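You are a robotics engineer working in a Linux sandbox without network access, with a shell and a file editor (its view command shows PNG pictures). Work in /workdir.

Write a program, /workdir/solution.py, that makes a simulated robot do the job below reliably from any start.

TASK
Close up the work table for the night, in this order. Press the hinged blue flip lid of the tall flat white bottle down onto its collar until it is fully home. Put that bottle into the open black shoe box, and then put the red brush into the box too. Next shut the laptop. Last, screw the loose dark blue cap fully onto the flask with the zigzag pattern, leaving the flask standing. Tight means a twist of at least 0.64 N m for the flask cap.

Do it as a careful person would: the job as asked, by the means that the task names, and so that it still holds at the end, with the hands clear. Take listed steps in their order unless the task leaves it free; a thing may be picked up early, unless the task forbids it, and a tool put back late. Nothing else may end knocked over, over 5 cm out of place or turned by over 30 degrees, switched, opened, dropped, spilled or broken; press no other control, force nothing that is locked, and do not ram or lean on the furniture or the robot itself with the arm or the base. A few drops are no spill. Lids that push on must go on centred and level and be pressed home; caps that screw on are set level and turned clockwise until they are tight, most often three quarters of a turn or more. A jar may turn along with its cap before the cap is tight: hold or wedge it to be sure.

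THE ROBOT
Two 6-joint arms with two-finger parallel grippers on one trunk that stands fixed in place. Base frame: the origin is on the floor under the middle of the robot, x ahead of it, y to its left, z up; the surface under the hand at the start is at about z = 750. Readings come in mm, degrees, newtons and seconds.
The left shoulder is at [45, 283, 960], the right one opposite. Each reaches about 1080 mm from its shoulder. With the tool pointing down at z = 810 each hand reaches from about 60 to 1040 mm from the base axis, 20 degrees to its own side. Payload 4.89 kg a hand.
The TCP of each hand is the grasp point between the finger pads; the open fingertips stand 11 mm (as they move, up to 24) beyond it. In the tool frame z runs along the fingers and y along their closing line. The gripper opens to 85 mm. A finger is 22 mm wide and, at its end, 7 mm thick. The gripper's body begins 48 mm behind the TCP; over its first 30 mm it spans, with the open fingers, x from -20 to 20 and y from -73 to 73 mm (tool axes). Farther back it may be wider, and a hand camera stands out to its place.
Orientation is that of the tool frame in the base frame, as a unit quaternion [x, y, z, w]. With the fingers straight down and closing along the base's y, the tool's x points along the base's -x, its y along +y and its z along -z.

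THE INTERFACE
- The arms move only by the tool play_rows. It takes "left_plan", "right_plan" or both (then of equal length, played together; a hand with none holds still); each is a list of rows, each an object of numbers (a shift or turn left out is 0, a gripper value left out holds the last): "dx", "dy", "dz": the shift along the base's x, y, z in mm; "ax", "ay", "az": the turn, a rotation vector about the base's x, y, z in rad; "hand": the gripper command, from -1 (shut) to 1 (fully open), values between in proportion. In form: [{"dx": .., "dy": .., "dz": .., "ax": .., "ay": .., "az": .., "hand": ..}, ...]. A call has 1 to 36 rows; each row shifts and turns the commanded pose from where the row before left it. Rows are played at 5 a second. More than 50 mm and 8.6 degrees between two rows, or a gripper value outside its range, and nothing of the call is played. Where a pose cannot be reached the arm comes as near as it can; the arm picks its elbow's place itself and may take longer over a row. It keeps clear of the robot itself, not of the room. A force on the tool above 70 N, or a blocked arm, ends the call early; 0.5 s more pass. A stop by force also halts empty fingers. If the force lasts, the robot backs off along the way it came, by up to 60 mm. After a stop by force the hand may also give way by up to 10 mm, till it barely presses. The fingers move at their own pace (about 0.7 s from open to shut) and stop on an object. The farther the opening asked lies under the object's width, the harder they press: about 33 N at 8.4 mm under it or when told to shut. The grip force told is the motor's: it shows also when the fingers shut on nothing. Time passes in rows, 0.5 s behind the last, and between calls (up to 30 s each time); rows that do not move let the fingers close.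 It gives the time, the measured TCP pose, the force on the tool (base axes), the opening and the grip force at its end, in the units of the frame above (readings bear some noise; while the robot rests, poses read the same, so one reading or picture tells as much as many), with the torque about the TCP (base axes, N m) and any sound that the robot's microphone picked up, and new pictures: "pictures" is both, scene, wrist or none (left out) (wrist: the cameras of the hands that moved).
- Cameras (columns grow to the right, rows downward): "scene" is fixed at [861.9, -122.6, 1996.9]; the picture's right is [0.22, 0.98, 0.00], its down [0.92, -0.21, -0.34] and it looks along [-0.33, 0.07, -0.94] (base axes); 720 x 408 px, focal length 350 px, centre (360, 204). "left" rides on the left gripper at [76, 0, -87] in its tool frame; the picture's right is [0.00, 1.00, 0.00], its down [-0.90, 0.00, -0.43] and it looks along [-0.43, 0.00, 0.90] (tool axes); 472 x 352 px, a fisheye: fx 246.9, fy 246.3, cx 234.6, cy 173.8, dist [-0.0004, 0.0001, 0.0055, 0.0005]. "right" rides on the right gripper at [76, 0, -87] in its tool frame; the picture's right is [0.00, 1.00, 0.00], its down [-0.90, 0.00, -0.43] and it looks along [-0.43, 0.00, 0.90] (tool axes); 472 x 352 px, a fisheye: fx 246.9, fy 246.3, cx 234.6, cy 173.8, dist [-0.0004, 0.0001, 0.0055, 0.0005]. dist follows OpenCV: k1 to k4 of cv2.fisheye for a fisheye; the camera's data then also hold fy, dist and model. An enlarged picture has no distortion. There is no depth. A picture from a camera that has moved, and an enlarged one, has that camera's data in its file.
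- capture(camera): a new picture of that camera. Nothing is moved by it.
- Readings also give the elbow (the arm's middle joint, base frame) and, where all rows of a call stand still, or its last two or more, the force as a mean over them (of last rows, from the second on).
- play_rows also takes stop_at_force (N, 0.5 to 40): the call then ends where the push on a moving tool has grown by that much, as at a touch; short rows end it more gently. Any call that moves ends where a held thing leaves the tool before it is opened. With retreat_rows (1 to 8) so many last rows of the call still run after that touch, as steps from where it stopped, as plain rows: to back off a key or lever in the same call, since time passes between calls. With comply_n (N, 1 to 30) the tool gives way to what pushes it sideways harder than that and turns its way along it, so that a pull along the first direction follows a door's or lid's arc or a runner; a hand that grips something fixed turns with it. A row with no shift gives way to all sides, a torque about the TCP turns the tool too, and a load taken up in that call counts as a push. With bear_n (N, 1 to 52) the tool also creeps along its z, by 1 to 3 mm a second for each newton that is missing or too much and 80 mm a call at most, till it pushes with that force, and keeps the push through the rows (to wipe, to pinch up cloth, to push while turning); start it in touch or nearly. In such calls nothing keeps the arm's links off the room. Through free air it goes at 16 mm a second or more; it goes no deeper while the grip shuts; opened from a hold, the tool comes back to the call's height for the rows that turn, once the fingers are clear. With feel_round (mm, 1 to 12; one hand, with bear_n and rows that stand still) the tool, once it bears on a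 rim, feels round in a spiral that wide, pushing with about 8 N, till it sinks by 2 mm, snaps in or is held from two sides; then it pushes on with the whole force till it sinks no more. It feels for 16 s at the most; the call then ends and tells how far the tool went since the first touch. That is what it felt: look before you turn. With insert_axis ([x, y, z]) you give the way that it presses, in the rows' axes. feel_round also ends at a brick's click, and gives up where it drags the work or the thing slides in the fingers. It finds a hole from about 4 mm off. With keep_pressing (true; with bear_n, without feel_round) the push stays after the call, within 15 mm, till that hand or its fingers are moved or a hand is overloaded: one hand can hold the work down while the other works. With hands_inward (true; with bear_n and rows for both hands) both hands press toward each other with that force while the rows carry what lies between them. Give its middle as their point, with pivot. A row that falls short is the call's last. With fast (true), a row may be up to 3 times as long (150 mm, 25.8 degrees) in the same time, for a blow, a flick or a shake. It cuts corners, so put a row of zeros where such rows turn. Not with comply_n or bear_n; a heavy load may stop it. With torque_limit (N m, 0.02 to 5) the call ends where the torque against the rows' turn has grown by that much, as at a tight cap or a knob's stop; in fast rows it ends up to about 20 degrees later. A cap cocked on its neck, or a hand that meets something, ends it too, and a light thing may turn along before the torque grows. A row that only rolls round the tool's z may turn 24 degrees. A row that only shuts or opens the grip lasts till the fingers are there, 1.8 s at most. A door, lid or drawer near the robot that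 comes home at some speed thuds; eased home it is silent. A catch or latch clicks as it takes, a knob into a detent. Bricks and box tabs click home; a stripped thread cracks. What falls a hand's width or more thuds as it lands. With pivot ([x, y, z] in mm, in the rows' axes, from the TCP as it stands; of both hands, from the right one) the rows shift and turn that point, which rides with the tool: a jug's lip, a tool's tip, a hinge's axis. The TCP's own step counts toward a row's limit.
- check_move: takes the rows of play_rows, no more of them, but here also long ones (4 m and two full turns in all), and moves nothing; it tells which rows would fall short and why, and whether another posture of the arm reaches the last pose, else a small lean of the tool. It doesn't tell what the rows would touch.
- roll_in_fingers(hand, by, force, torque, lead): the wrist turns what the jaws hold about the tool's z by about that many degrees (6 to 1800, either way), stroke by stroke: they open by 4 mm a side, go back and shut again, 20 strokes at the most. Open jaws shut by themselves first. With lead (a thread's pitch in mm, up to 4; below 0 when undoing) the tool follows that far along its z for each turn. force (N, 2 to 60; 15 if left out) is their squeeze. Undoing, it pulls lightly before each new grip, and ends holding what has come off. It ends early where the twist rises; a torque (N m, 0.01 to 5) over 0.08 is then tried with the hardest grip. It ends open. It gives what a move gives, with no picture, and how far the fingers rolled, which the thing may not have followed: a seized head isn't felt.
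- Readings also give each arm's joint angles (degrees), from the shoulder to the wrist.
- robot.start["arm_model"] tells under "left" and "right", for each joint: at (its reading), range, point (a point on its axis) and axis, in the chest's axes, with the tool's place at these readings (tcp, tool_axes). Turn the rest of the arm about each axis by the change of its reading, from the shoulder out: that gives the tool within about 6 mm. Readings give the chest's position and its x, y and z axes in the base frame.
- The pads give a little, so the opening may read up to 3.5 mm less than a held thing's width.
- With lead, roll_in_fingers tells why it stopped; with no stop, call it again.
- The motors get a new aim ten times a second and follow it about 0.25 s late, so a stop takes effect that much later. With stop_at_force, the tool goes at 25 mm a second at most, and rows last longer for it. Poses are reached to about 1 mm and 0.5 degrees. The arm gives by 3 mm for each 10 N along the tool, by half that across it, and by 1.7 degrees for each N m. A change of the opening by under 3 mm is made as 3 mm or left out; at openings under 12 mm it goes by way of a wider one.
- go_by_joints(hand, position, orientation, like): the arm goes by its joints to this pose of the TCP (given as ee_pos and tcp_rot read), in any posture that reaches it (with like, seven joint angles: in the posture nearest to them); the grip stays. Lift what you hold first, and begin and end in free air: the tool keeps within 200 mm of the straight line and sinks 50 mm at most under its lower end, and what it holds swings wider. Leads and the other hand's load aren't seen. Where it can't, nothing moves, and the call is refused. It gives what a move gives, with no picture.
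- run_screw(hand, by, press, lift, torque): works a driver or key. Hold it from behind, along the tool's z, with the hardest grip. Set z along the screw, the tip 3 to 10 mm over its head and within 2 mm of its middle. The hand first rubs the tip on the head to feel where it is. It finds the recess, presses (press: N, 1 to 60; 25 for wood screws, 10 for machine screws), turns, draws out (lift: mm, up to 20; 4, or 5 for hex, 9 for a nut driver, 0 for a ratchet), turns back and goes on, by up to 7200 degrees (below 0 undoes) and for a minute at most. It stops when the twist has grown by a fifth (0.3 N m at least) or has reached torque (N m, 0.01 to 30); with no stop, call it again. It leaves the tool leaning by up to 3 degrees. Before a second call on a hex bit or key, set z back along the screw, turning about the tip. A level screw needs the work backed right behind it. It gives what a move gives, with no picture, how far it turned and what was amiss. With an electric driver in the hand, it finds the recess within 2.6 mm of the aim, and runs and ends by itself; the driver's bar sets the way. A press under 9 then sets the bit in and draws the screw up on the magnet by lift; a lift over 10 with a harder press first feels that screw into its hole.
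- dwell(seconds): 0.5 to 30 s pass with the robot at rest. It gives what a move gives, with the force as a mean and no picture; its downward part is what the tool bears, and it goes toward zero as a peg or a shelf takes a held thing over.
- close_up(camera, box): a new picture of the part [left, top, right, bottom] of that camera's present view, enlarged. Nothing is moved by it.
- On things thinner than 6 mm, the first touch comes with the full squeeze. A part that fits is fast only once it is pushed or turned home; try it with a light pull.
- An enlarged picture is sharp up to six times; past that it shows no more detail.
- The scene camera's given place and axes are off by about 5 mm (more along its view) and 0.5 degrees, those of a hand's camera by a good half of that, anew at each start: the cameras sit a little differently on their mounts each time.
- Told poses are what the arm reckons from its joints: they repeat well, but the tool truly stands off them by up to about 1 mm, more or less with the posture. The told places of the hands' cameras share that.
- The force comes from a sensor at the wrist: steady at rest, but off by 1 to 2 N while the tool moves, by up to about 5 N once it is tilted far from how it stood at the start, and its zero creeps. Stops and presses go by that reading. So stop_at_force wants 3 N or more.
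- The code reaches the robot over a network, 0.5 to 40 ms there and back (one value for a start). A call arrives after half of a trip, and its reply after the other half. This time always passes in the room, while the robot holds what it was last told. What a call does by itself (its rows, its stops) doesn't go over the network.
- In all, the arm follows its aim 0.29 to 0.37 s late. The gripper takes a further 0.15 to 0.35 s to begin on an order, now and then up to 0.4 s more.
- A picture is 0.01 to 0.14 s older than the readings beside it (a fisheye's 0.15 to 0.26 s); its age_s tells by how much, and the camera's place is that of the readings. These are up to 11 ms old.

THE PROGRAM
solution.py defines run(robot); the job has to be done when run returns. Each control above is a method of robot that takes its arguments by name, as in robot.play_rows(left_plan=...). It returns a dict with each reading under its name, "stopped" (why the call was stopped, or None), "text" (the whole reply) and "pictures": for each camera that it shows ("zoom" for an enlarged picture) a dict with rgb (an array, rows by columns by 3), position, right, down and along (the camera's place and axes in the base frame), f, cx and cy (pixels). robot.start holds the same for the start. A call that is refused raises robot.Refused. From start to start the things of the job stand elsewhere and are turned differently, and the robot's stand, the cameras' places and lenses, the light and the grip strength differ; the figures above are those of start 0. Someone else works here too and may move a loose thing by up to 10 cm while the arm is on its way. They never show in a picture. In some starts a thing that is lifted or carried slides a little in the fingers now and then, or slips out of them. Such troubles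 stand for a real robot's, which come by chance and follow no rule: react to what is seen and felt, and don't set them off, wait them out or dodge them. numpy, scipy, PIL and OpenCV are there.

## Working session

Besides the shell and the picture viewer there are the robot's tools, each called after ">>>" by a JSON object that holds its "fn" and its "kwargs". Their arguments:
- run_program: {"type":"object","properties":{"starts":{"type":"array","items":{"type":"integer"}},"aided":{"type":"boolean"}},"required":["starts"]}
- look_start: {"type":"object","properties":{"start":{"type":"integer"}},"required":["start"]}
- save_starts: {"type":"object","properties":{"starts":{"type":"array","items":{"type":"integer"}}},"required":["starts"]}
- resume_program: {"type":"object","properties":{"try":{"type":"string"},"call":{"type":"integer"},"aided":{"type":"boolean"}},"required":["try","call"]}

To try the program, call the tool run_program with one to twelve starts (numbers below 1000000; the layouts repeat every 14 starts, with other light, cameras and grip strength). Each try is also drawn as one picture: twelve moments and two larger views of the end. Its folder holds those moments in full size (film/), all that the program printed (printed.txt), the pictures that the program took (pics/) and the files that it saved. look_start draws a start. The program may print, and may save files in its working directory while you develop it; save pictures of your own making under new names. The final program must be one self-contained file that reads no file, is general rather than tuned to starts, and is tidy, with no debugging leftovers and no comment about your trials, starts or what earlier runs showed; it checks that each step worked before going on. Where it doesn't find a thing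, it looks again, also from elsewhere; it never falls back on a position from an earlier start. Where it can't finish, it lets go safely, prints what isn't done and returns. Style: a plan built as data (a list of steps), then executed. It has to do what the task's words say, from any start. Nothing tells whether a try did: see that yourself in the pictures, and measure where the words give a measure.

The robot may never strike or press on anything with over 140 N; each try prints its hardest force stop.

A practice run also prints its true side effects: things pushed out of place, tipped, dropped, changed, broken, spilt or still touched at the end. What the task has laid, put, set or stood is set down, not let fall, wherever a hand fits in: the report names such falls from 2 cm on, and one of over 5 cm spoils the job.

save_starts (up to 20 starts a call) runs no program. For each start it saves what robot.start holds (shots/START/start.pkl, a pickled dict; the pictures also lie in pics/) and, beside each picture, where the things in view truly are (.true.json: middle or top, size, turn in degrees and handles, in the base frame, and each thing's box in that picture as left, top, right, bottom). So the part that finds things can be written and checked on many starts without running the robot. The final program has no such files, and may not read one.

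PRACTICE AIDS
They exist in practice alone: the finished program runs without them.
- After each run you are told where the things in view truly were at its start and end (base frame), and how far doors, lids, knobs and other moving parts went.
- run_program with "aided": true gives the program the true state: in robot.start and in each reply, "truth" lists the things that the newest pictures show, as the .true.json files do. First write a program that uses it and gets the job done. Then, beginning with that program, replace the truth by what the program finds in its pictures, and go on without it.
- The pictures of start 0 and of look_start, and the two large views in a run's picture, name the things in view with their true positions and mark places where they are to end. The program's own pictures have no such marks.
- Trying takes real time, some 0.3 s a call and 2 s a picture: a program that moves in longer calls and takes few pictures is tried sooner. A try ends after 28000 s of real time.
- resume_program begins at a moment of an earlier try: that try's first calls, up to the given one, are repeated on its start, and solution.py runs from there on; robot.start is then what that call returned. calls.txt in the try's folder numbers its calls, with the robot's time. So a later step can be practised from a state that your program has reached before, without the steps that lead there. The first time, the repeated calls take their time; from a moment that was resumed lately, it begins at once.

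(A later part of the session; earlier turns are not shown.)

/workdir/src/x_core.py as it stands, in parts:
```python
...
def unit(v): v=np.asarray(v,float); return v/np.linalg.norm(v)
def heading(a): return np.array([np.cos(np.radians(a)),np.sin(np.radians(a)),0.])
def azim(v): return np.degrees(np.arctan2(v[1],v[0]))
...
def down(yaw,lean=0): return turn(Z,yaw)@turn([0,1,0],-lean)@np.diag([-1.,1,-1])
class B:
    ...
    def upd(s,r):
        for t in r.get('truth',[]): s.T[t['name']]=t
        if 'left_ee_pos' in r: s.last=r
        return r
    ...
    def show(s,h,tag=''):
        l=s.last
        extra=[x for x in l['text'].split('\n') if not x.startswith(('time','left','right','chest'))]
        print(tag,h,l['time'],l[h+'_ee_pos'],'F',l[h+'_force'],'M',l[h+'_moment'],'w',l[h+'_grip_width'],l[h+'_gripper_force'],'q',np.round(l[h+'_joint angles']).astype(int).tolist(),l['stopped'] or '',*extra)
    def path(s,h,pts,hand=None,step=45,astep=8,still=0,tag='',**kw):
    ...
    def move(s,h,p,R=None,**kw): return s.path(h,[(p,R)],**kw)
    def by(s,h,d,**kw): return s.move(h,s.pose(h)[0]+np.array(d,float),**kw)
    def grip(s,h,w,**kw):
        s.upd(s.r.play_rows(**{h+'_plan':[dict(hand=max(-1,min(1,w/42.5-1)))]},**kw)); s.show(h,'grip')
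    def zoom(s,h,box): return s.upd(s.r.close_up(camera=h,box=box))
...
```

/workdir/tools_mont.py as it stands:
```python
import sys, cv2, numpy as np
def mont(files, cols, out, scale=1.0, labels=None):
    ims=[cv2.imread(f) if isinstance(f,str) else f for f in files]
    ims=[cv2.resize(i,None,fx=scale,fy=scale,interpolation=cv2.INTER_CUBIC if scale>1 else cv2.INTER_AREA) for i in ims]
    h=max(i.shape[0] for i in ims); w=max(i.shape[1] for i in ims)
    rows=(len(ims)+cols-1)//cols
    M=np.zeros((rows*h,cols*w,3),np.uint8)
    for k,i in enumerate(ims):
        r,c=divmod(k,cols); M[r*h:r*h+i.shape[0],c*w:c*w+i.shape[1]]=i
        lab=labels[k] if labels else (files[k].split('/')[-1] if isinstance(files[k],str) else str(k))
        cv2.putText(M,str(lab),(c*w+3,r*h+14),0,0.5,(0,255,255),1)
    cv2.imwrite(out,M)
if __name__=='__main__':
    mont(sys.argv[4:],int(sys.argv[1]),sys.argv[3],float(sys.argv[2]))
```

View /workdir/tmp/m0.png

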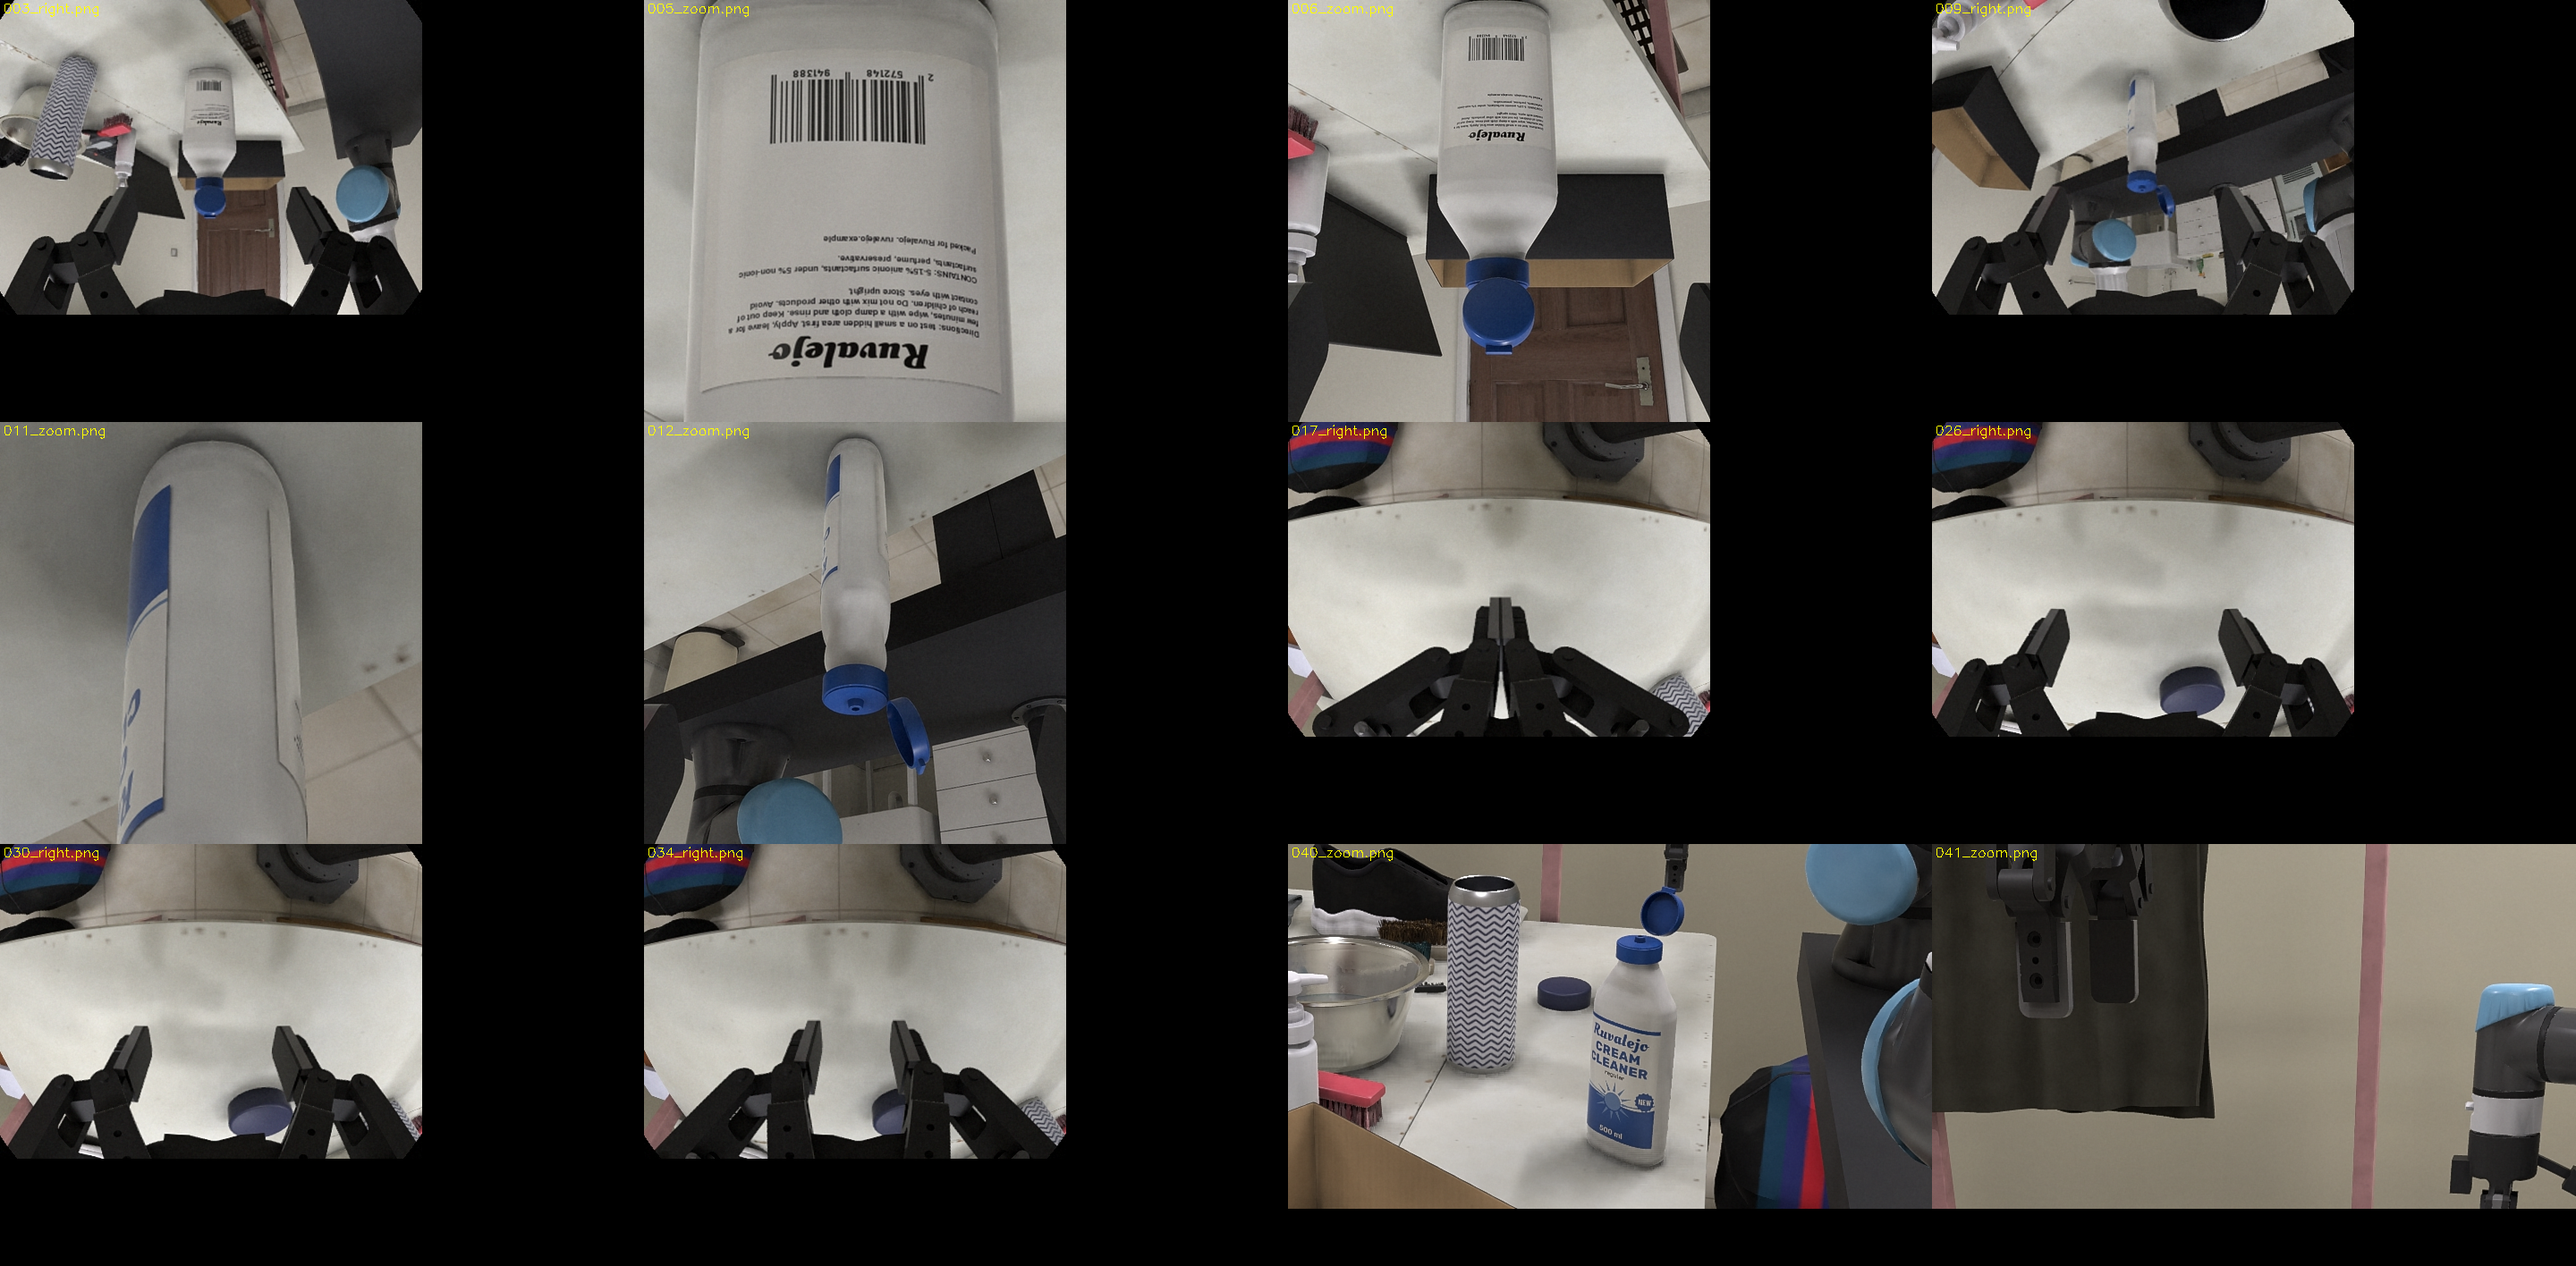

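```bash
cd /workdir; cat > src/e2.py <<'E'
def run(robot):
    b=B(robot); h='left'
    c=np.array(b.T['cream cleaner']['centre']); pv=np.array(b.T['cream cleaner flip lid']['pivot'])
    f=c-pv; f[2]=0; f=unit(f); a=azim(f)
    b.grip(h,0)
    # table touch
    b.move(h,[560,150,1100],down(0)); b.move(h,[560,150,800])
    b.by(h,[0,0,-60],stop_at_force=5,tag='touch')
    b.by(h,[0,0,0],still=3)
    b.by(h,[0,0,-3],still=3)
    b.by(h,[0,0,0],still=3)
    b.by(h,[0,0,30],still=3)
    for w in (85,66,38):
        b.grip(h,w)
        b.by(h,[0,0,-60],stop_at_force=5,tag='touch')
        b.by(h,[0,0,30])
    b.grip(h,0)
    b.move(h,[560,150,1100])
    R=down(a+90)
    def tcp(th,r=28,t=8):
        th=np.radians(th)
        return pv+f*(r*np.cos(th)-t*np.sin(th)-7)+Z*(r*np.sin(th)+t*np.cos(th)+24)
    p=tcp(90)-f*30
    b.move(h,[p[0],p[1],1080],R); b.move(h,p,pictures='wrist')
    for th in (90,70,50,30,15):
        b.move(h,tcp(th),step=4,still=2,tag=str(th),pictures='wrist' if th in(50,15) else 'none')
        print(b.T['cream cleaner'],b.T['cream cleaner flip lid']['now'])
    b.move(h,tcp(0)+[0,0,8],step=4,still=2)
    for i in range(8):
        b.by(h,[0,0,-2],still=3,tag='press')
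        if b.last[h+'_force'][2]>35: break
    b.by(h,[0,0,60],pictures='wrist')
    print(b.T['cream cleaner'],b.T['cream cleaner flip lid']['now'])
    b.grip(h,70)
    b.move(h,[c[0],c[1],1030],pictures='wrist')
    b.zoom(h,[170,100,300,230])
E
cat src/x_core.py src/e2.py > solution.py
```

```text
(no output)
```

>>> {"fn": "run_program", "kwargs": {"starts": [0], "aided": true}}

```text
start 0: the program ran to its end; ended at 61 s after 39 calls; force stops 0; side effects: none; picture: runs/005_start0/film.png
truly, at the start (base frame, mm): cream cleaner flip lid middle [360.0, 52.0, 974.0], turned to 110.0 degrees (shut 0.0, open 150.0); cream cleaner middle [385.0, 35.0, 853.0], turned 56.0 degrees; shoe box middle [456.0, 375.0, 808.0], turned -173.0 degrees; red sole brush middle [726.0, 9.0, 770.0], turned 79.0 degrees; laptop lid middle [777.0, 268.0, 866.0], turned to 111.0 degrees (shut 0.0, open 111.0); zigzag-patterned flask middle [522.0, -465.0, 850.0], turned 49.0 degrees; foam cleaner pump middle [696.0, 77.0, 908.0], slid to -0.0 (shut 0.0, open 13.0); flask cap middle [500.0, -350.0, 761.0], turned 90.0 degrees; pump collar middle [700.0, 79.0, 823.0], turned -60.0 degrees; stiff nylon shoe brush middle [725.0, -408.0, 768.0], turned 99.0 degrees; narrow detail brush middle [732.0, -327.0, 755.0], turned 107.0 degrees
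truly, at the end (base frame, mm): cream cleaner flip lid middle [586.0, -91.0, 809.0], turned to 133.1 degrees (shut 0.0, open 150.0); cream cleaner middle [488.0, -30.0, 773.0], turned 58.0 degrees; shoe box middle [456.0, 375.0, 808.0], turned -173.0 degrees; red sole brush middle [726.0, 9.0, 770.0], turned 79.0 degrees; laptop lid middle [777.0, 268.0, 866.0], turned to 111.0 degrees (shut 0.0, open 111.0); zigzag-patterned flask middle [522.0, -465.0, 850.0], turned 49.0 degrees; foam cleaner pump middle [696.0, 77.0, 908.0], slid to -0.0 (shut 0.0, open 13.0); pump collar middle [700.0, 79.0, 823.0], turned -60.0 degrees; foam cleaner bottle middle [700.0, 79.0, 812.0], turned -60.0 degrees; flask cap middle [500.0, -350.0, 761.0], turned 90.0 degrees; stiff nylon shoe brush middle [725.0, -408.0, 768.0], turned 99.0 degrees; narrow detail brush middle [732.0, -327.0, 755.0], turned 107.0 degrees
truly, parts that move: cream cleaner flip lid turns from 0 (shut) to 150 (open) degrees: 110 at the start, 110 to 133.1 on the way, 133.1 at the end; laptop lid turns from 0 (shut) to 111 (open) degrees: 111 at the start, 111 to 111 on the way, 111 at the end; foam cleaner pump slides from 0 (shut) to 13 (open) mm: -0 at the start, -0 to -0 on the way, -0 at the end; laptop tab key slides from 0 (shut) to 2 (open) mm: -0 at the start, -0 to -0 on the way, -0 at the end; laptop caps key slides from 0 (shut) to 2 (open) mm: -0 at the start, -0 to -0 on the way, -0 at the end; laptop shift key slides from 0 (shut) to 2 (open) mm: -0 at the start, -0 to -0 on the way, -0 at the end; laptop ctrl key slides from 0 (shut) to 2 (open) mm: -0 at the start, -0 to -0 on the way, -0 at the end
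397.0, 27.0, 854.0], 'size': [80.0, 46.0, 205.0], 'yaw': 56.0, 'tilt': 8, 'foot_top_z': [749.0, 959.0]} 125.2
50 left 40.5 [372.3, 43.2, 1008.0] F [-0.3, 0.4, 0.5] M [-0.06, -0.04, -0.02] w 0.0 23.8 q [34, 1, 0, 110, 110, 90, 92] 
{'name': 'cream cleaner', 'centre': [403.0, 24.0, 854.0], 'size': [80.0, 46.0, 205.0], 'yaw': 56.0, 'tilt': 12, 'foot_top_z': [749.0, 959.0]} 132.1
30 left 42.2 [378.5, 38.7, 1001.5] F [-0.2, 0.2, 1.6] M [-0.04, -0.02, 0.0] w 0.0 23.9 q [34, 2, 0, 109, 111, 90, 92] 
{'name': 'cream cleaner', 'centre': [488.0, -30.0, 773.0], 'size': [80.0, 46.0, 205.0], 'yaw': 58.0, 'tilt': 90, 'foot_top_z': [748.0, 797.0]} 133.1
15 left 43.7 [383.6, 35.9, 996.1] F [-0.2, -0.1, 1.7] M [0.01, 0.0, 0.0] w 0.0 23.5 q [34, 3, 0, 109, 111, 90, 92] 
{'name': 'cream cleaner', 'centre': [488.0, -30.0, 773.0], 'size': [80.0, 46.0, 205.0], 'yaw': 58.0, 'tilt': 90, 'foot_top_z': [748.0, 797.0]} 133.1
 left 45.0 [385.4, 34.7, 997.1] F [0.2, 0.1, 0.8] M [-0.01, 0.05, 0.0] w 0.0 23.4 q [34, 3, 0, 108, 111, 90, 92] 
press left 46.5 [385.3, 34.6, 995.3] F [-0.5, 0.3, 1.0] M [-0.05, -0.06, 0.0] w 0.0 23.7 q [34, 3, 0, 109, 112, 90, 92] 
press left 48.0 [385.4, 34.3, 993.2] F [-0.7, 0.1, 1.2] M [-0.01, -0.09, 0.0] w 0.0 23.9 q [34, 3, 0, 109, 112, 90, 92] 
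press left 49.5 [385.3, 34.6, 991.1] F [-0.1, 0.4, 1.1] M [-0.07, 0.0, 0.0] w 0.0 23.6 q [34, 4, 0, 109, 112, 90, 92] 
press left 51.0 [385.5, 34.6, 989.2] F [-0.3, 0.1, 0.9] M [-0.01, -0.03, 0.0] w 0.0 23.7 q [34, 4, 0, 109, 112, 90, 92] 
press left 52.5 [385.4, 34.5, 987.1] F [-0.5, 0.2, 1.0] M [-0.04, -0.06, 0.0] w 0.0 23.7 q [34, 4, 0, 109, 113, 90, 92] 
press left 54.0 [385.5, 34.5, 985.3] F [-0.8, 0.2, 0.5] M [-0.03, -0.11, 0.0] w 0.0 23.7 q [34, 4, 0, 110, 113, 90, 92] 
press left 55.5 [385.5, 34.5, 983.0] F [-0.1, 0.5, 1.3] M [-0.08, -0.02, 0.0] w 0.0 23.5 q [34, 4, 0, 110, 113, 90, 92] 
press left 57.0 [385.5, 34.5, 981.2] F [-0.1, -0.2, 1.1] M [0.03, -0.01, 0.0] w 0.0 23.7 q [34, 4, 0, 110, 114, 90, 92] 
 left 58.1 [385.4, 34.5, 1041.2] F [-0.5, 0.8, 0.2] M [-0.12, -0.06, -0.01] w 0.0 23.8 q [34, 1, 0, 104, 105, 90, 92] 
{'name': 'cream cleaner', 'centre': [488.0, -30.0, 773.0], 'size': [80.0, 46.0, 205.0], 'yaw': 58.0, 'tilt': 90, 'foot_top_z': [748.0, 797.0]} 133.1
grip left 59.8 [385.5, 34.7, 1041.3] F [-0.4, 0.7, 0.4] M [-0.11, -0.04, -0.01] w 70.1 0.1 q [34, 1, 0, 104, 104, 90, 92] 
 left 60.7 [385.3, 34.8, 1030.0] F [-0.2, -0.2, 1.3] M [0.03, -0.02, 0.0] w 70.1 0.1 q [34, 2, 0, 105, 106, 90, 92]
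```

```bash
cd /workdir; head -22 runs/005_start0/printed.txt | cut -c1-150; python3 tools_mont.py 3 1.0 tmp/m0.png $(ls runs/005_start0/pics/*.png | grep -v 000_ | head -5)
```

```text
grip left 1.7 [507.4, 237.3, 1225.8] F [0.5, 0.0, -0.1] M [0.0, 0.07, 0.0] w 0.0 26.5 q [6, -2, 0, 80, 78, 90, 6] 
 left 3.2 [560.1, 149.8, 1099.8] F [0.3, 0.5, 1.2] M [-0.08, 0.05, -0.01] w 0.0 26.6 q [15, 8, 0, 87, 95, 90, 15] 
 left 5.3 [559.8, 150.0, 800.3] F [-0.3, -0.2, 1.3] M [0.02, -0.05, 0.0] w 0.0 27.2 q [15, 27, 0, 112, 139, 90, 15] 
touch left 7.5 [560.0, 149.8, 773.4] F [-0.1, -0.3, 1.6] M [0.03, -0.05, -0.02] w 0.0 26.3 q [15, 30, 0, 112, 142, 90, 15] stopped in row 2 (left hand
 left 9.0 [560.0, 149.7, 773.4] F [-0.1, -0.5, 1.0] M [0.09, 0.0, -0.01] w 0.0 26.6 q [15, 30, 0, 112, 142, 90, 15] 
 left 10.5 [560.0, 149.9, 773.3] F [-2.4, -2.1, 7.9] M [-0.03, 0.05, -0.01] w 0.0 26.3 q [15, 30, 0, 112, 143, 90, 15] 
 left 12.0 [560.0, 149.9, 773.3] F [-2.4, -2.1, 7.9] M [-0.03, 0.05, -0.02] w 0.0 26.5 q [15, 30, 0, 112, 143, 90, 15] 
 left 13.5 [560.4, 150.1, 800.6] F [0.5, 0.0, 0.4] M [0.01, 0.09, -0.02] w 0.0 26.7 q [15, 27, 0, 112, 139, 90, 15] 
grip left 15.4 [560.4, 150.1, 800.6] F [0.6, 0.3, 0.4] M [-0.03, 0.09, -0.03] w 85.1 0.0 q [15, 27, 0, 112, 139, 90, 15] 
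touch left 18.0 [560.3, 150.1, 760.5] F [0.2, -0.8, 2.1] M [0.09, 0.0, -0.02] w 85.1 0.1 q [15, 32, 0, 112, 144, 90, 15] stopped in row 2 (left hand):
 left 18.9 [560.1, 150.0, 790.2] F [0.0, 0.0, 0.3] M [-0.01, 0.02, -0.02] w 85.1 0.0 q [15, 28, 0, 112, 140, 90, 15] 
grip left 20.4 [560.1, 150.0, 790.2] F [-0.2, -0.2, 0.0] M [0.02, -0.02, -0.02] w 66.4 0.1 q [15, 28, 0, 112, 140, 90, 15] 
touch left 22.3 [560.5, 149.8, 766.9] F [0.3, -0.7, 1.9] M [0.11, 0.0, -0.02] w 66.4 0.2 q [15, 31, 0, 112, 143, 90, 15] stopped in row 2 (left hand):
 left 23.2 [560.2, 149.9, 796.2] F [-0.3, 0.2, 0.1] M [-0.04, -0.03, -0.02] w 66.4 0.0 q [15, 28, 0, 112, 140, 90, 15] 
grip left 24.5 [560.3, 149.9, 796.2] F [0.0, 0.3, -0.1] M [-0.04, 0.01, -0.02] w 38.4 0.1 q [15, 28, 0, 112, 140, 90, 15] 
touch left 26.4 [560.3, 149.8, 772.1] F [-0.1, 0.0, 3.0] M [-0.02, 0.01, -0.01] w 38.4 0.0 q [15, 30, 0, 112, 143, 90, 15] stopped in row 2 (left hand
 left 27.4 [559.7, 150.1, 801.9] F [0.5, 0.4, 0.6] M [-0.05, 0.09, -0.02] w 38.4 0.1 q [15, 27, 0, 112, 139, 90, 15] 
grip left 28.9 [560.0, 150.1, 802.1] F [-0.1, -0.1, 0.5] M [0.02, 0.0, -0.01] w 0.0 24.1 q [15, 27, 0, 112, 139, 90, 15] 
 left 31.0 [560.3, 149.9, 1100.2] F [-0.8, 0.6, 0.2] M [-0.09, -0.1, -0.02] w 0.0 24.0 q [15, 8, 0, 87, 96, 90, 15] 
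 left 33.3 [330.0, 71.2, 1080.3] F [0.4, -0.1, 0.3] M [0.01, 0.07, -0.01] w 0.0 23.8 q [35, -9, 0, 107, 98, 90, 92] 
 left 34.4 [330.7, 70.3, 1009.4] F [0.3, 0.1, 1.5] M [-0.01, 0.03, 0.01] w 0.0 23.7 q [35, -6, 0, 116, 109, 90, 92] 
90 left 37.1 [355.4, 54.0, 1009.3] F [-0.3, 0.3, 1.1] M [-0.04, 0.01, -0.01] w 0.0 23.8 q [35, -2, 0, 112, 109, 90, 92] 
```

View /workdir/tmp/m0.png

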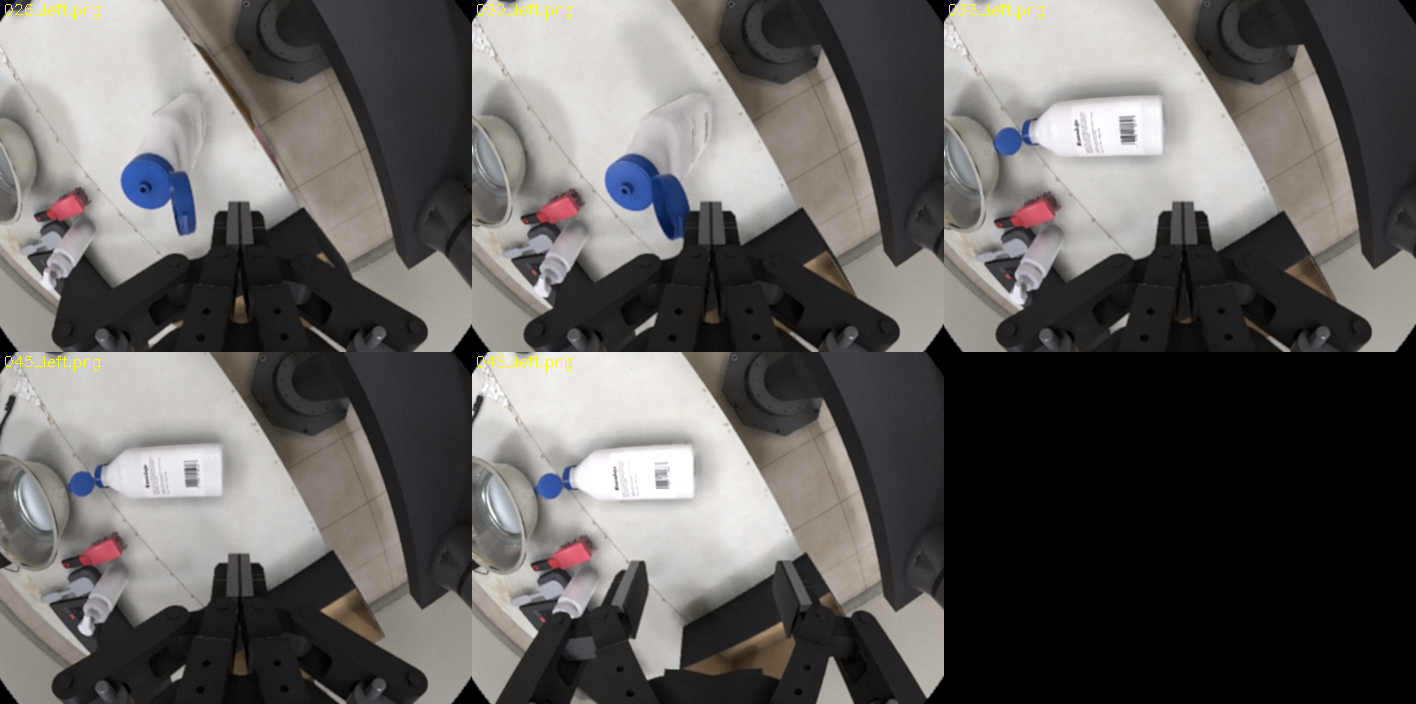

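```bash
cd /workdir; cat > src/e3.py <<'E'
def run(robot):
    b=B(robot); h='left'
    def st():
        t=b.T['cream cleaner']; l=b.T['cream cleaner flip lid']; print('    ',t['centre'],t['yaw'],'tilt',t['tilt'],'lid',l['now'],l['pivot'],l['handles'])
        return t['tilt'],l['now']
    c=np.array(b.T['cream cleaner']['centre']); pv=np.array(b.T['cream cleaner flip lid']['pivot'])
    f=c-pv; f[2]=0; f=unit(f); a=azim(f)
    b.grip(h,60)
    b.move(h,[c[0],c[1],1080],down(a)); b.move(h,[c[0],c[1],961],pictures='wrist')
    b.upd(robot.dwell(seconds=2)); b.show(h,'free')
    b.grip(h,0); b.by(h,[0,0,15],step=5)
    b.upd(robot.dwell(seconds=2)); b.show(h,'held'); st()
    b.by(h,[0,0,-15],step=5); b.grip(h,60); b.by(h,[0,0,100],pictures='wrist'); st()
    b.grip(h,0)
    c=np.array(b.T['cream cleaner']['centre']); pv=np.array(b.T['cream cleaner flip lid']['pivot'])
    # side of the finger, fingertip rising with the lid's tip
    R=down(a)
    p=pv-f*(11+24)+Z*(24+30)
    b.move(h,[p[0],p[1],1080],R); b.move(h,p,pictures='wrist')
    for i in range(20):
        b.by(h,f*3+Z*(0.5 if i<8 else -0.5),step=3)
        if st()[0]>3: break
    b.by(h,-f*20,step=2); b.by(h,[0,0,50],pictures='wrist'); st()
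E
cat src/x_core.py src/e3.py > solution.py
```

```text
(no output)
```

>>> {"fn": "run_program", "kwargs": {"starts": [0], "aided": true}}

```text
start 0: the program ran to its end; ended at 47 s after 35 calls; force stops 0; side effects: none; picture: runs/006_start0/film.png
truly, at the start (base frame, mm): cream cleaner flip lid middle [360.0, 52.0, 974.0], turned to 110.0 degrees (shut 0.0, open 150.0); cream cleaner middle [385.0, 35.0, 853.0], turned 56.0 degrees; shoe box middle [456.0, 375.0, 808.0], turned -173.0 degrees; red sole brush middle [726.0, 9.0, 770.0], turned 79.0 degrees; laptop lid middle [777.0, 268.0, 866.0], turned to 111.0 degrees (shut 0.0, open 111.0); zigzag-patterned flask middle [522.0, -465.0, 850.0], turned 49.0 degrees; foam cleaner pump middle [696.0, 77.0, 908.0], slid to -0.0 (shut 0.0, open 13.0); flask cap middle [500.0, -350.0, 761.0], turned 90.0 degrees; pump collar middle [700.0, 79.0, 823.0], turned -60.0 degrees; stiff nylon shoe brush middle [725.0, -408.0, 768.0], turned 99.0 degrees; narrow detail brush middle [732.0, -327.0, 755.0], turned 107.0 degrees
truly, at the end (base frame, mm): cream cleaner flip lid middle [381.0, 38.0, 971.0], turned to 33.1 degrees (shut 0.0, open 150.0); cream cleaner middle [385.0, 35.0, 853.0], turned 56.0 degrees; shoe box middle [456.0, 375.0, 808.0], turned -173.0 degrees; red sole brush middle [726.0, 9.0, 770.0], turned 79.0 degrees; laptop lid middle [777.0, 268.0, 866.0], turned to 111.0 degrees (shut 0.0, open 111.0); zigzag-patterned flask middle [522.0, -465.0, 850.0], turned 49.0 degrees; foam cleaner pump middle [696.0, 77.0, 908.0], slid to -0.0 (shut 0.0, open 13.0); pump collar middle [700.0, 79.0, 823.0], turned -60.0 degrees; foam cleaner bottle middle [700.0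, 79.0, 812.0], turned -60.0 degrees; flask cap middle [500.0, -350.0, 761.0], turned 90.0 degrees; stiff nylon shoe brush middle [725.0, -408.0, 768.0], turned 99.0 degrees; narrow detail brush middle [732.0, -327.0, 755.0], turned 107.0 degrees
truly, parts that move: cream cleaner flip lid turns from 0 (shut) to 150 (open) degrees: 110 at the start, 33.1 to 110 on the way, 33.1 at the end; laptop lid turns from 0 (shut) to 111 (open) degrees: 111 at the start, 111 to 111 on the way, 111 at the end; foam cleaner pump slides from 0 (shut) to 13 (open) mm: -0 at the start, -0 to -0 on the way, -0 at the end
0, 1] 
     [385.0, 35.0, 853.0] 56.0 tilt 0 lid 64.5 [369.0, 47.0, 957.0] [[384.0, 36.0, 995.0]]
 left 33.0 [367.7, 48.1, 1013.3] F [-1.0, 0.2, 0.7] M [-0.03, -0.13, -0.01] w 0.0 24.0 q [34, -1, 0, 110, 109, 90, 1] 
     [385.0, 35.0, 853.0] 56.0 tilt 0 lid 59.8 [369.0, 47.0, 957.0] [[386.0, 35.0, 993.0]]
 left 34.1 [370.4, 46.3, 1012.4] F [-1.0, 1.0, 0.5] M [-0.13, -0.12, -0.01] w 0.0 23.7 q [34, 0, 0, 110, 109, 90, 1] 
     [385.0, 35.0, 853.0] 56.0 tilt 0 lid 54.3 [369.0, 47.0, 957.0] [[389.0, 33.0, 991.0]]
 left 35.2 [373.5, 45.8, 1012.0] F [-0.5, 0.4, 0.8] M [-0.06, -0.05, 0.0] w 0.0 23.8 q [34, 0, 0, 110, 109, 90, 1] 
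     [385.0, 35.0, 853.0] 56.0 tilt 0 lid 50.5 [369.0, 47.0, 957.0] [[391.0, 32.0, 989.0]]
 left 36.3 [375.8, 43.4, 1012.3] F [-0.8, 0.5, 0.4] M [-0.08, -0.1, 0.01] w 0.0 24.3 q [34, 0, 0, 109, 109, 90, 1] 
     [385.0, 35.0, 853.0] 56.0 tilt 0 lid 46.8 [369.0, 47.0, 957.0] [[392.0, 30.0, 987.0]]
 left 37.4 [378.3, 41.8, 1011.4] F [-0.9, 0.8, 1.4] M [-0.12, -0.11, 0.0] w 0.0 23.1 q [34, 1, 0, 109, 110, 90, 1] 
     [385.0, 35.0, 853.0] 56.0 tilt 0 lid 42.2 [369.0, 47.0, 957.0] [[394.0, 29.0, 985.0]]
 left 38.5 [380.7, 40.0, 1011.5] F [-0.5, 1.1, 1.1] M [-0.16, -0.06, -0.01] w 0.0 23.8 q [34, 1, 0, 108, 110, 90, 1] 
     [385.0, 35.0, 853.0] 56.0 tilt 0 lid 39.4 [369.0, 47.0, 957.0] [[395.0, 28.0, 983.0]]
 left 39.6 [383.1, 38.6, 1010.3] F [-1.1, 0.9, 2.0] M [-0.14, -0.15, -0.02] w 0.0 23.7 q [34, 2, 0, 108, 110, 90, 1] 
     [385.0, 35.0, 853.0] 56.0 tilt 0 lid 35.8 [369.0, 47.0, 957.0] [[397.0, 27.0, 981.0]]
 left 40.7 [385.7, 36.7, 1010.2] F [-0.9, 0.4, 1.5] M [-0.06, -0.12, 0.0] w 0.0 23.7 q [34, 2, 0, 108, 110, 90, 1] 
     [385.0, 35.0, 853.0] 56.0 tilt 0 lid 35.7 [369.0, 47.0, 957.0] [[397.0, 27.0, 981.0]]
 left 41.8 [388.9, 36.2, 1010.1] F [-0.4, 0.0, 1.1] M [-0.01, -0.05, 0.0] w 0.0 24.1 q [34, 2, 0, 107, 110, 90, 1] 
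     [385.0, 35.0, 853.0] 56.0 tilt 0 lid 35.7 [369.0, 47.0, 957.0] [[397.0, 27.0, 981.0]]
 left 42.9 [391.3, 33.9, 1009.5] F [-0.8, 0.5, 1.1] M [-0.07, -0.1, 0.0] w 0.0 23.9 q [34, 3, 0, 107, 110, 90, 1] 
     [385.0, 35.0, 853.0] 56.0 tilt 0 lid 34.0 [369.0, 47.0, 957.0] [[397.0, 27.0, 980.0]]
 left 45.6 [374.8, 44.9, 1009.3] F [0.8, 0.4, 0.3] M [-0.05, 0.12, 0.0] w 0.0 23.3 q [34, 0, 0, 110, 110, 90, 1] 
 left 46.7 [374.4, 44.9, 1059.2] F [-0.2, 0.1, 0.3] M [-0.02, -0.02, -0.01] w 0.0 24.0 q [34, -2, 0, 104, 102, 90, 1] 
     [385.0, 35.0, 853.0] 56.0 tilt 0 lid 33.1 [369.0, 47.0, 957.0] [[398.0, 27.0, 980.0]]
```

```bash
cd /workdir; head -36 runs/006_start0/printed.txt | cut -c1-100; cat > res.sh <<'E'
#!/bin/bash
# newest run folder
ls -d runs/* | sort | tail -${1:-1}
E
chmod +x res.sh
```

```text
grip left 1.4 [507.4, 237.3, 1225.8] F [0.2, 0.0, 0.0] M [0.01, 0.04, 0.0] w 60.5 0.0 q [6, -2, 0, 8
 left 3.5 [384.5, 34.8, 1079.9] F [0.4, 0.2, 0.6] M [-0.04, 0.09, 0.0] w 60.5 0.2 q [35, 0, 0, 99, 9
 left 4.8 [385.4, 35.4, 961.7] F [0.5, -0.3, 1.0] M [0.04, 0.07, 0.0] w 60.5 0.1 q [34, 5, 0, 112, 1
free left 7.3 [385.4, 35.5, 961.6] F [0.2, 0.1, 1.0] M [0.0, 0.04, 0.01] w 60.5 0.1 q [34, 5, 0, 112
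grip left 9.5 [385.1, 35.1, 961.7] F [-0.5, -0.5, 0.9] M [-0.01, -0.02, -0.01] w 39.7 32.3 q [34, 5,
 left 10.8 [385.6, 35.1, 976.3] F [-0.4, -0.1, -6.8] M [0.0, -0.05, 0.0] w 39.7 32.8 q [34, 4, 0, 11
held left 13.3 [385.5, 35.1, 976.4] F [-0.3, -0.1, -6.2] M [0.0, -0.03, 0.0] w 39.7 32.6 q [34, 4, 0
     [385.0, 35.0, 868.0] 56.0 tilt 0 lid 110.0 [369.0, 47.0, 971.0] [[357.0, 55.0, 1011.0]]
 left 14.6 [385.7, 35.2, 961.7] F [0.0, 0.2, -4.7] M [-0.02, 0.05, 0.02] w 39.7 33.1 q [34, 5, 0, 11
grip left 15.9 [385.7, 35.2, 961.8] F [-0.2, 0.4, 1.6] M [-0.07, -0.01, 0.0] w 60.0 0.1 q [34, 5, 0,
 left 17.2 [385.6, 35.2, 1061.2] F [-0.6, 0.2, 0.7] M [-0.02, -0.09, -0.02] w 60.0 0.1 q [34, 0, 0, 
     [385.0, 35.0, 853.0] 56.0 tilt 0 lid 110.0 [369.0, 47.0, 957.0] [[357.0, 55.0, 996.0]]
grip left 18.7 [385.7, 35.1, 1061.3] F [-0.5, 0.0, 0.4] M [0.0, -0.07, -0.03] w 0.0 23.7 q [34, 0, 0
 left 19.8 [339.9, 66.4, 1079.8] F [-0.4, 0.3, 0.4] M [-0.02, -0.04, 0.0] w 0.0 23.9 q [34, -8, 0, 1
 left 20.9 [339.3, 65.9, 1011.7] F [0.3, -0.2, 1.3] M [0.02, 0.03, -0.01] w 0.0 24.2 q [34, -5, 0, 1
 left 22.0 [342.0, 64.3, 1012.2] F [-0.2, -0.1, 0.7] M [0.02, 0.01, -0.02] w 0.0 23.4 q [34, -5, 0, 
     [385.0, 35.0, 853.0] 56.0 tilt 0 lid 108.7 [369.0, 47.0, 957.0] [[357.0, 54.0, 996.0]]
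 left 23.1 [344.6, 62.4, 1012.1] F [-0.8, -0.3, 1.0] M [0.04, -0.08, -0.02] w 0.0 23.2 q [34, -4, 0,
     [385.0, 35.0, 853.0] 56.0 tilt 0 lid 104.2 [369.0, 47.0, 957.0] [[360.0, 53.0, 997.0]]
 left 24.2 [347.1, 61.1, 1012.1] F [-0.2, 0.4, 0.7] M [-0.05, 0.0, -0.01] w 0.0 23.4 q [34, -4, 0, 1
     [385.0, 35.0, 853.0] 56.0 tilt 0 lid 99.2 [369.0, 47.0, 957.0] [[363.0, 51.0, 998.0]]
 left 25.3 [350.0, 59.3, 1012.9] F [-0.2, 0.7, 0.8] M [-0.11, -0.02, -0.01] w 0.0 23.5 q [34, -4, 0,
     [385.0, 35.0, 853.0] 56.0 tilt 0 lid 94.5 [369.0, 47.0, 957.0] [[366.0, 49.0, 998.0]]
 left 26.4 [352.7, 57.8, 1013.0] F [-0.4, 0.1, 1.0] M [0.0, -0.05, 0.0] w 0.0 23.8 q [34, -3, 0, 112
     [385.0, 35.0, 853.0] 56.0 tilt 0 lid 89.7 [369.0, 47.0, 957.0] [[369.0, 47.0, 999.0]]
 left 27.5 [355.5, 56.4, 1013.9] F [0.1, 0.3, 1.1] M [-0.03, 0.06, -0.02] w 0.0 24.2 q [34, -3, 0, 1
     [385.0, 35.0, 853.0] 56.0 tilt 0 lid 84.9 [369.0, 47.0, 957.0] [[372.0, 45.0, 998.0]]
 left 28.6 [357.6, 54.8, 1013.9] F [-0.3, 1.2, 0.1] M [-0.17, -0.01, -0.01] w 0.0 23.7 q [34, -2, 0,
     [385.0, 35.0, 853.0] 56.0 tilt 0 lid 80.0 [369.0, 47.0, 957.0] [[375.0, 43.0, 998.0]]
 left 29.7 [359.8, 53.0, 1013.8] F [-0.6, 0.6, 0.7] M [-0.08, -0.06, 0.0] w 0.0 23.7 q [34, -2, 0, 1
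     [385.0, 35.0, 853.0] 56.0 tilt 0 lid 75.1 [369.0, 47.0, 957.0] [[378.0, 41.0, 997.0]]
 left 30.8 [362.5, 51.3, 1013.6] F [-0.9, 0.8, 1.1] M [-0.1, -0.11, 0.0] w 0.0 23.5 q [34, -2, 0, 11
     [385.0, 35.0, 853.0] 56.0 tilt 0 lid 69.6 [369.0, 47.0, 957.0] [[381.0, 38.0, 996.0]]
 left 31.9 [365.4, 49.6, 1014.2] F [-0.5, 1.0, 0.6] M [-0.14, -0.06, -0.01] w 0.0 24.1 q [34, -1, 0,
     [385.0, 35.0, 853.0] 56.0 tilt 0 lid 64.5 [369.0, 47.0, 957.0] [[384.0, 36.0, 995.0]]
 left 33.0 [367.7, 48.1, 1013.3] F [-1.0, 0.2, 0.7] M [-0.03, -0.13, -0.01] w 0.0 24.0 q [34, -1, 0,
```

```bash
cd /workdir; cat > src/e4.py <<'E'
def run(robot):
    b=B(robot); h='left'
    def st():
        t=b.T['cream cleaner']; l=b.T['cream cleaner flip lid']; print('    ',t['centre'],t['yaw'],'tilt',t['tilt'],'lid',l['now'])
        return t['tilt'],l['now']
    c=np.array(b.T['cream cleaner']['centre']); pv=np.array(b.T['cream cleaner flip lid']['pivot'])
    f=c-pv; f[2]=0; f=unit(f); a=azim(f)
    b.grip(h,0)
    R=down(a)
    def tcp(th,r=32,t=8):
        th=np.radians(th)
        return pv+f*(r*np.cos(th)-t*np.sin(th)-11)+Z*(r*np.sin(th)+t*np.cos(th)+23.5)
    p=tcp(90)-f*22-Z*5
    b.move(h,[p[0],p[1],1080],R); b.move(h,p,pictures='wrist')
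    b.path(h,[(tcp(t),None) for t in (90,75,60,45,30,18)],step=4,pictures='wrist'); st()
    b.by(h,[0,0,-20],step=2,stop_at_force=4); st()
    b.upd(robot.play_rows(left_plan=[dict(dx=0)]*8,bear_n=30)); b.show(h,'bear'); st()
    b.by(h,[0,0,50],pictures='wrist'); st()
    b.grip(h,70)
    b.move(h,[c[0],c[1],1040],down(a+90),pictures='wrist')
    b.move(h,[c[0],c[1],930],stop_at_force=5,pictures='wrist')
    b.grip(h,0); b.by(h,[0,0,30],step=10,still=3,pictures='wrist'); st()
    b.by(h,[0,0,120])
    bx=b.T['shoe box']; u=heading(bx['yaw']); bc=np.array(bx['centre'])
    t=bc+u*105
    b.move(h,[t[0],t[1],1080],down(bx['yaw']+180+90-0),step=25,pictures='wrist'); st()
    b.by(h,[0,0,-130]); b.by(h,[0,0,-40],stop_at_force=6,step=5); st()
    b.grip(h,70); b.by(h,[0,0,130],pictures='wrist'); st()
    # brush
    br=b.T['red sole brush']; v=heading(br['yaw']+90); g=np.array(br['centre'])+v*78; g[2]=786
    R=down(azim(-v),22)
    b.grip(h,58)
    b.move(h,g-R[:,2]*290,R,pictures='wrist'); b.move(h,g-R[:,2]*100,R,pictures='wrist')
    b.move(h,g,stop_at_force=4,pictures='both')
    b.grip(h,0); b.by(h,[0,0,20],step=10,still=3,pictures='wrist'); print(b.T['red sole brush'])
    b.by(h,v*60+Z*60); b.by(h,[0,0,200],still=3,pictures='wrist'); print(b.T['red sole brush'])
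    w=np.cross(Z,u)
    t=bc+u*20+w*0
    R=down(azim(-u),0); 
    t=bc-u*125
    R=down(azim(u),22)
    b.move(h,[t[0],t[1],1060],pictures='wrist')
    b.move(h,[600,100,1060]); b.move(h,[560,120,830]); b.by(h,[0,0,-60],stop_at_force=4); b.grip(h,60); b.by(h,[0,0,280],pictures='wrist')
    # laptop
    b.grip(h,0)
    L=b.T['laptop lid']; pv=np.array(L['pivot']); f=np.cross(Z,L['axis']); f=unit(f); a=azim(f); print(f)
    def lp(th,r=190,t=4):
        lean=np.interp(th,[0,70,120],[40,0,0]); R=down(a,lean); th=np.radians(th)
        edge=pv+f*(r*np.cos(th)-t*np.sin(th))+Z*(r*np.sin(th)+t*np.cos(th))
        return edge-R@np.array([-11 if lean<15 else -11*np.interp(lean,[15,40],[1,-1]),0,23.5]),R
    p,R=lp(120); b.move(h,[p[0],p[1],1080],R); b.move(h,p,pictures='wrist')
    for ths in ((110,100,90),(80,70,60),(50,40,30),(20,),(12,),(6,)):
        b.path(h,[lp(t) for t in ths],step=12,astep=4,still=2,pictures='wrist'); print(b.T['laptop lid'])
    b.by(h,[0,0,-40],stop_at_force=10,step=4); print(b.T['laptop lid'])
    b.by(h,[-50,0,150],pictures='both'); print(b.T['laptop lid'])
E
cat src/x_core.py src/e4.py > solution.py
```

```text
(no output)
```

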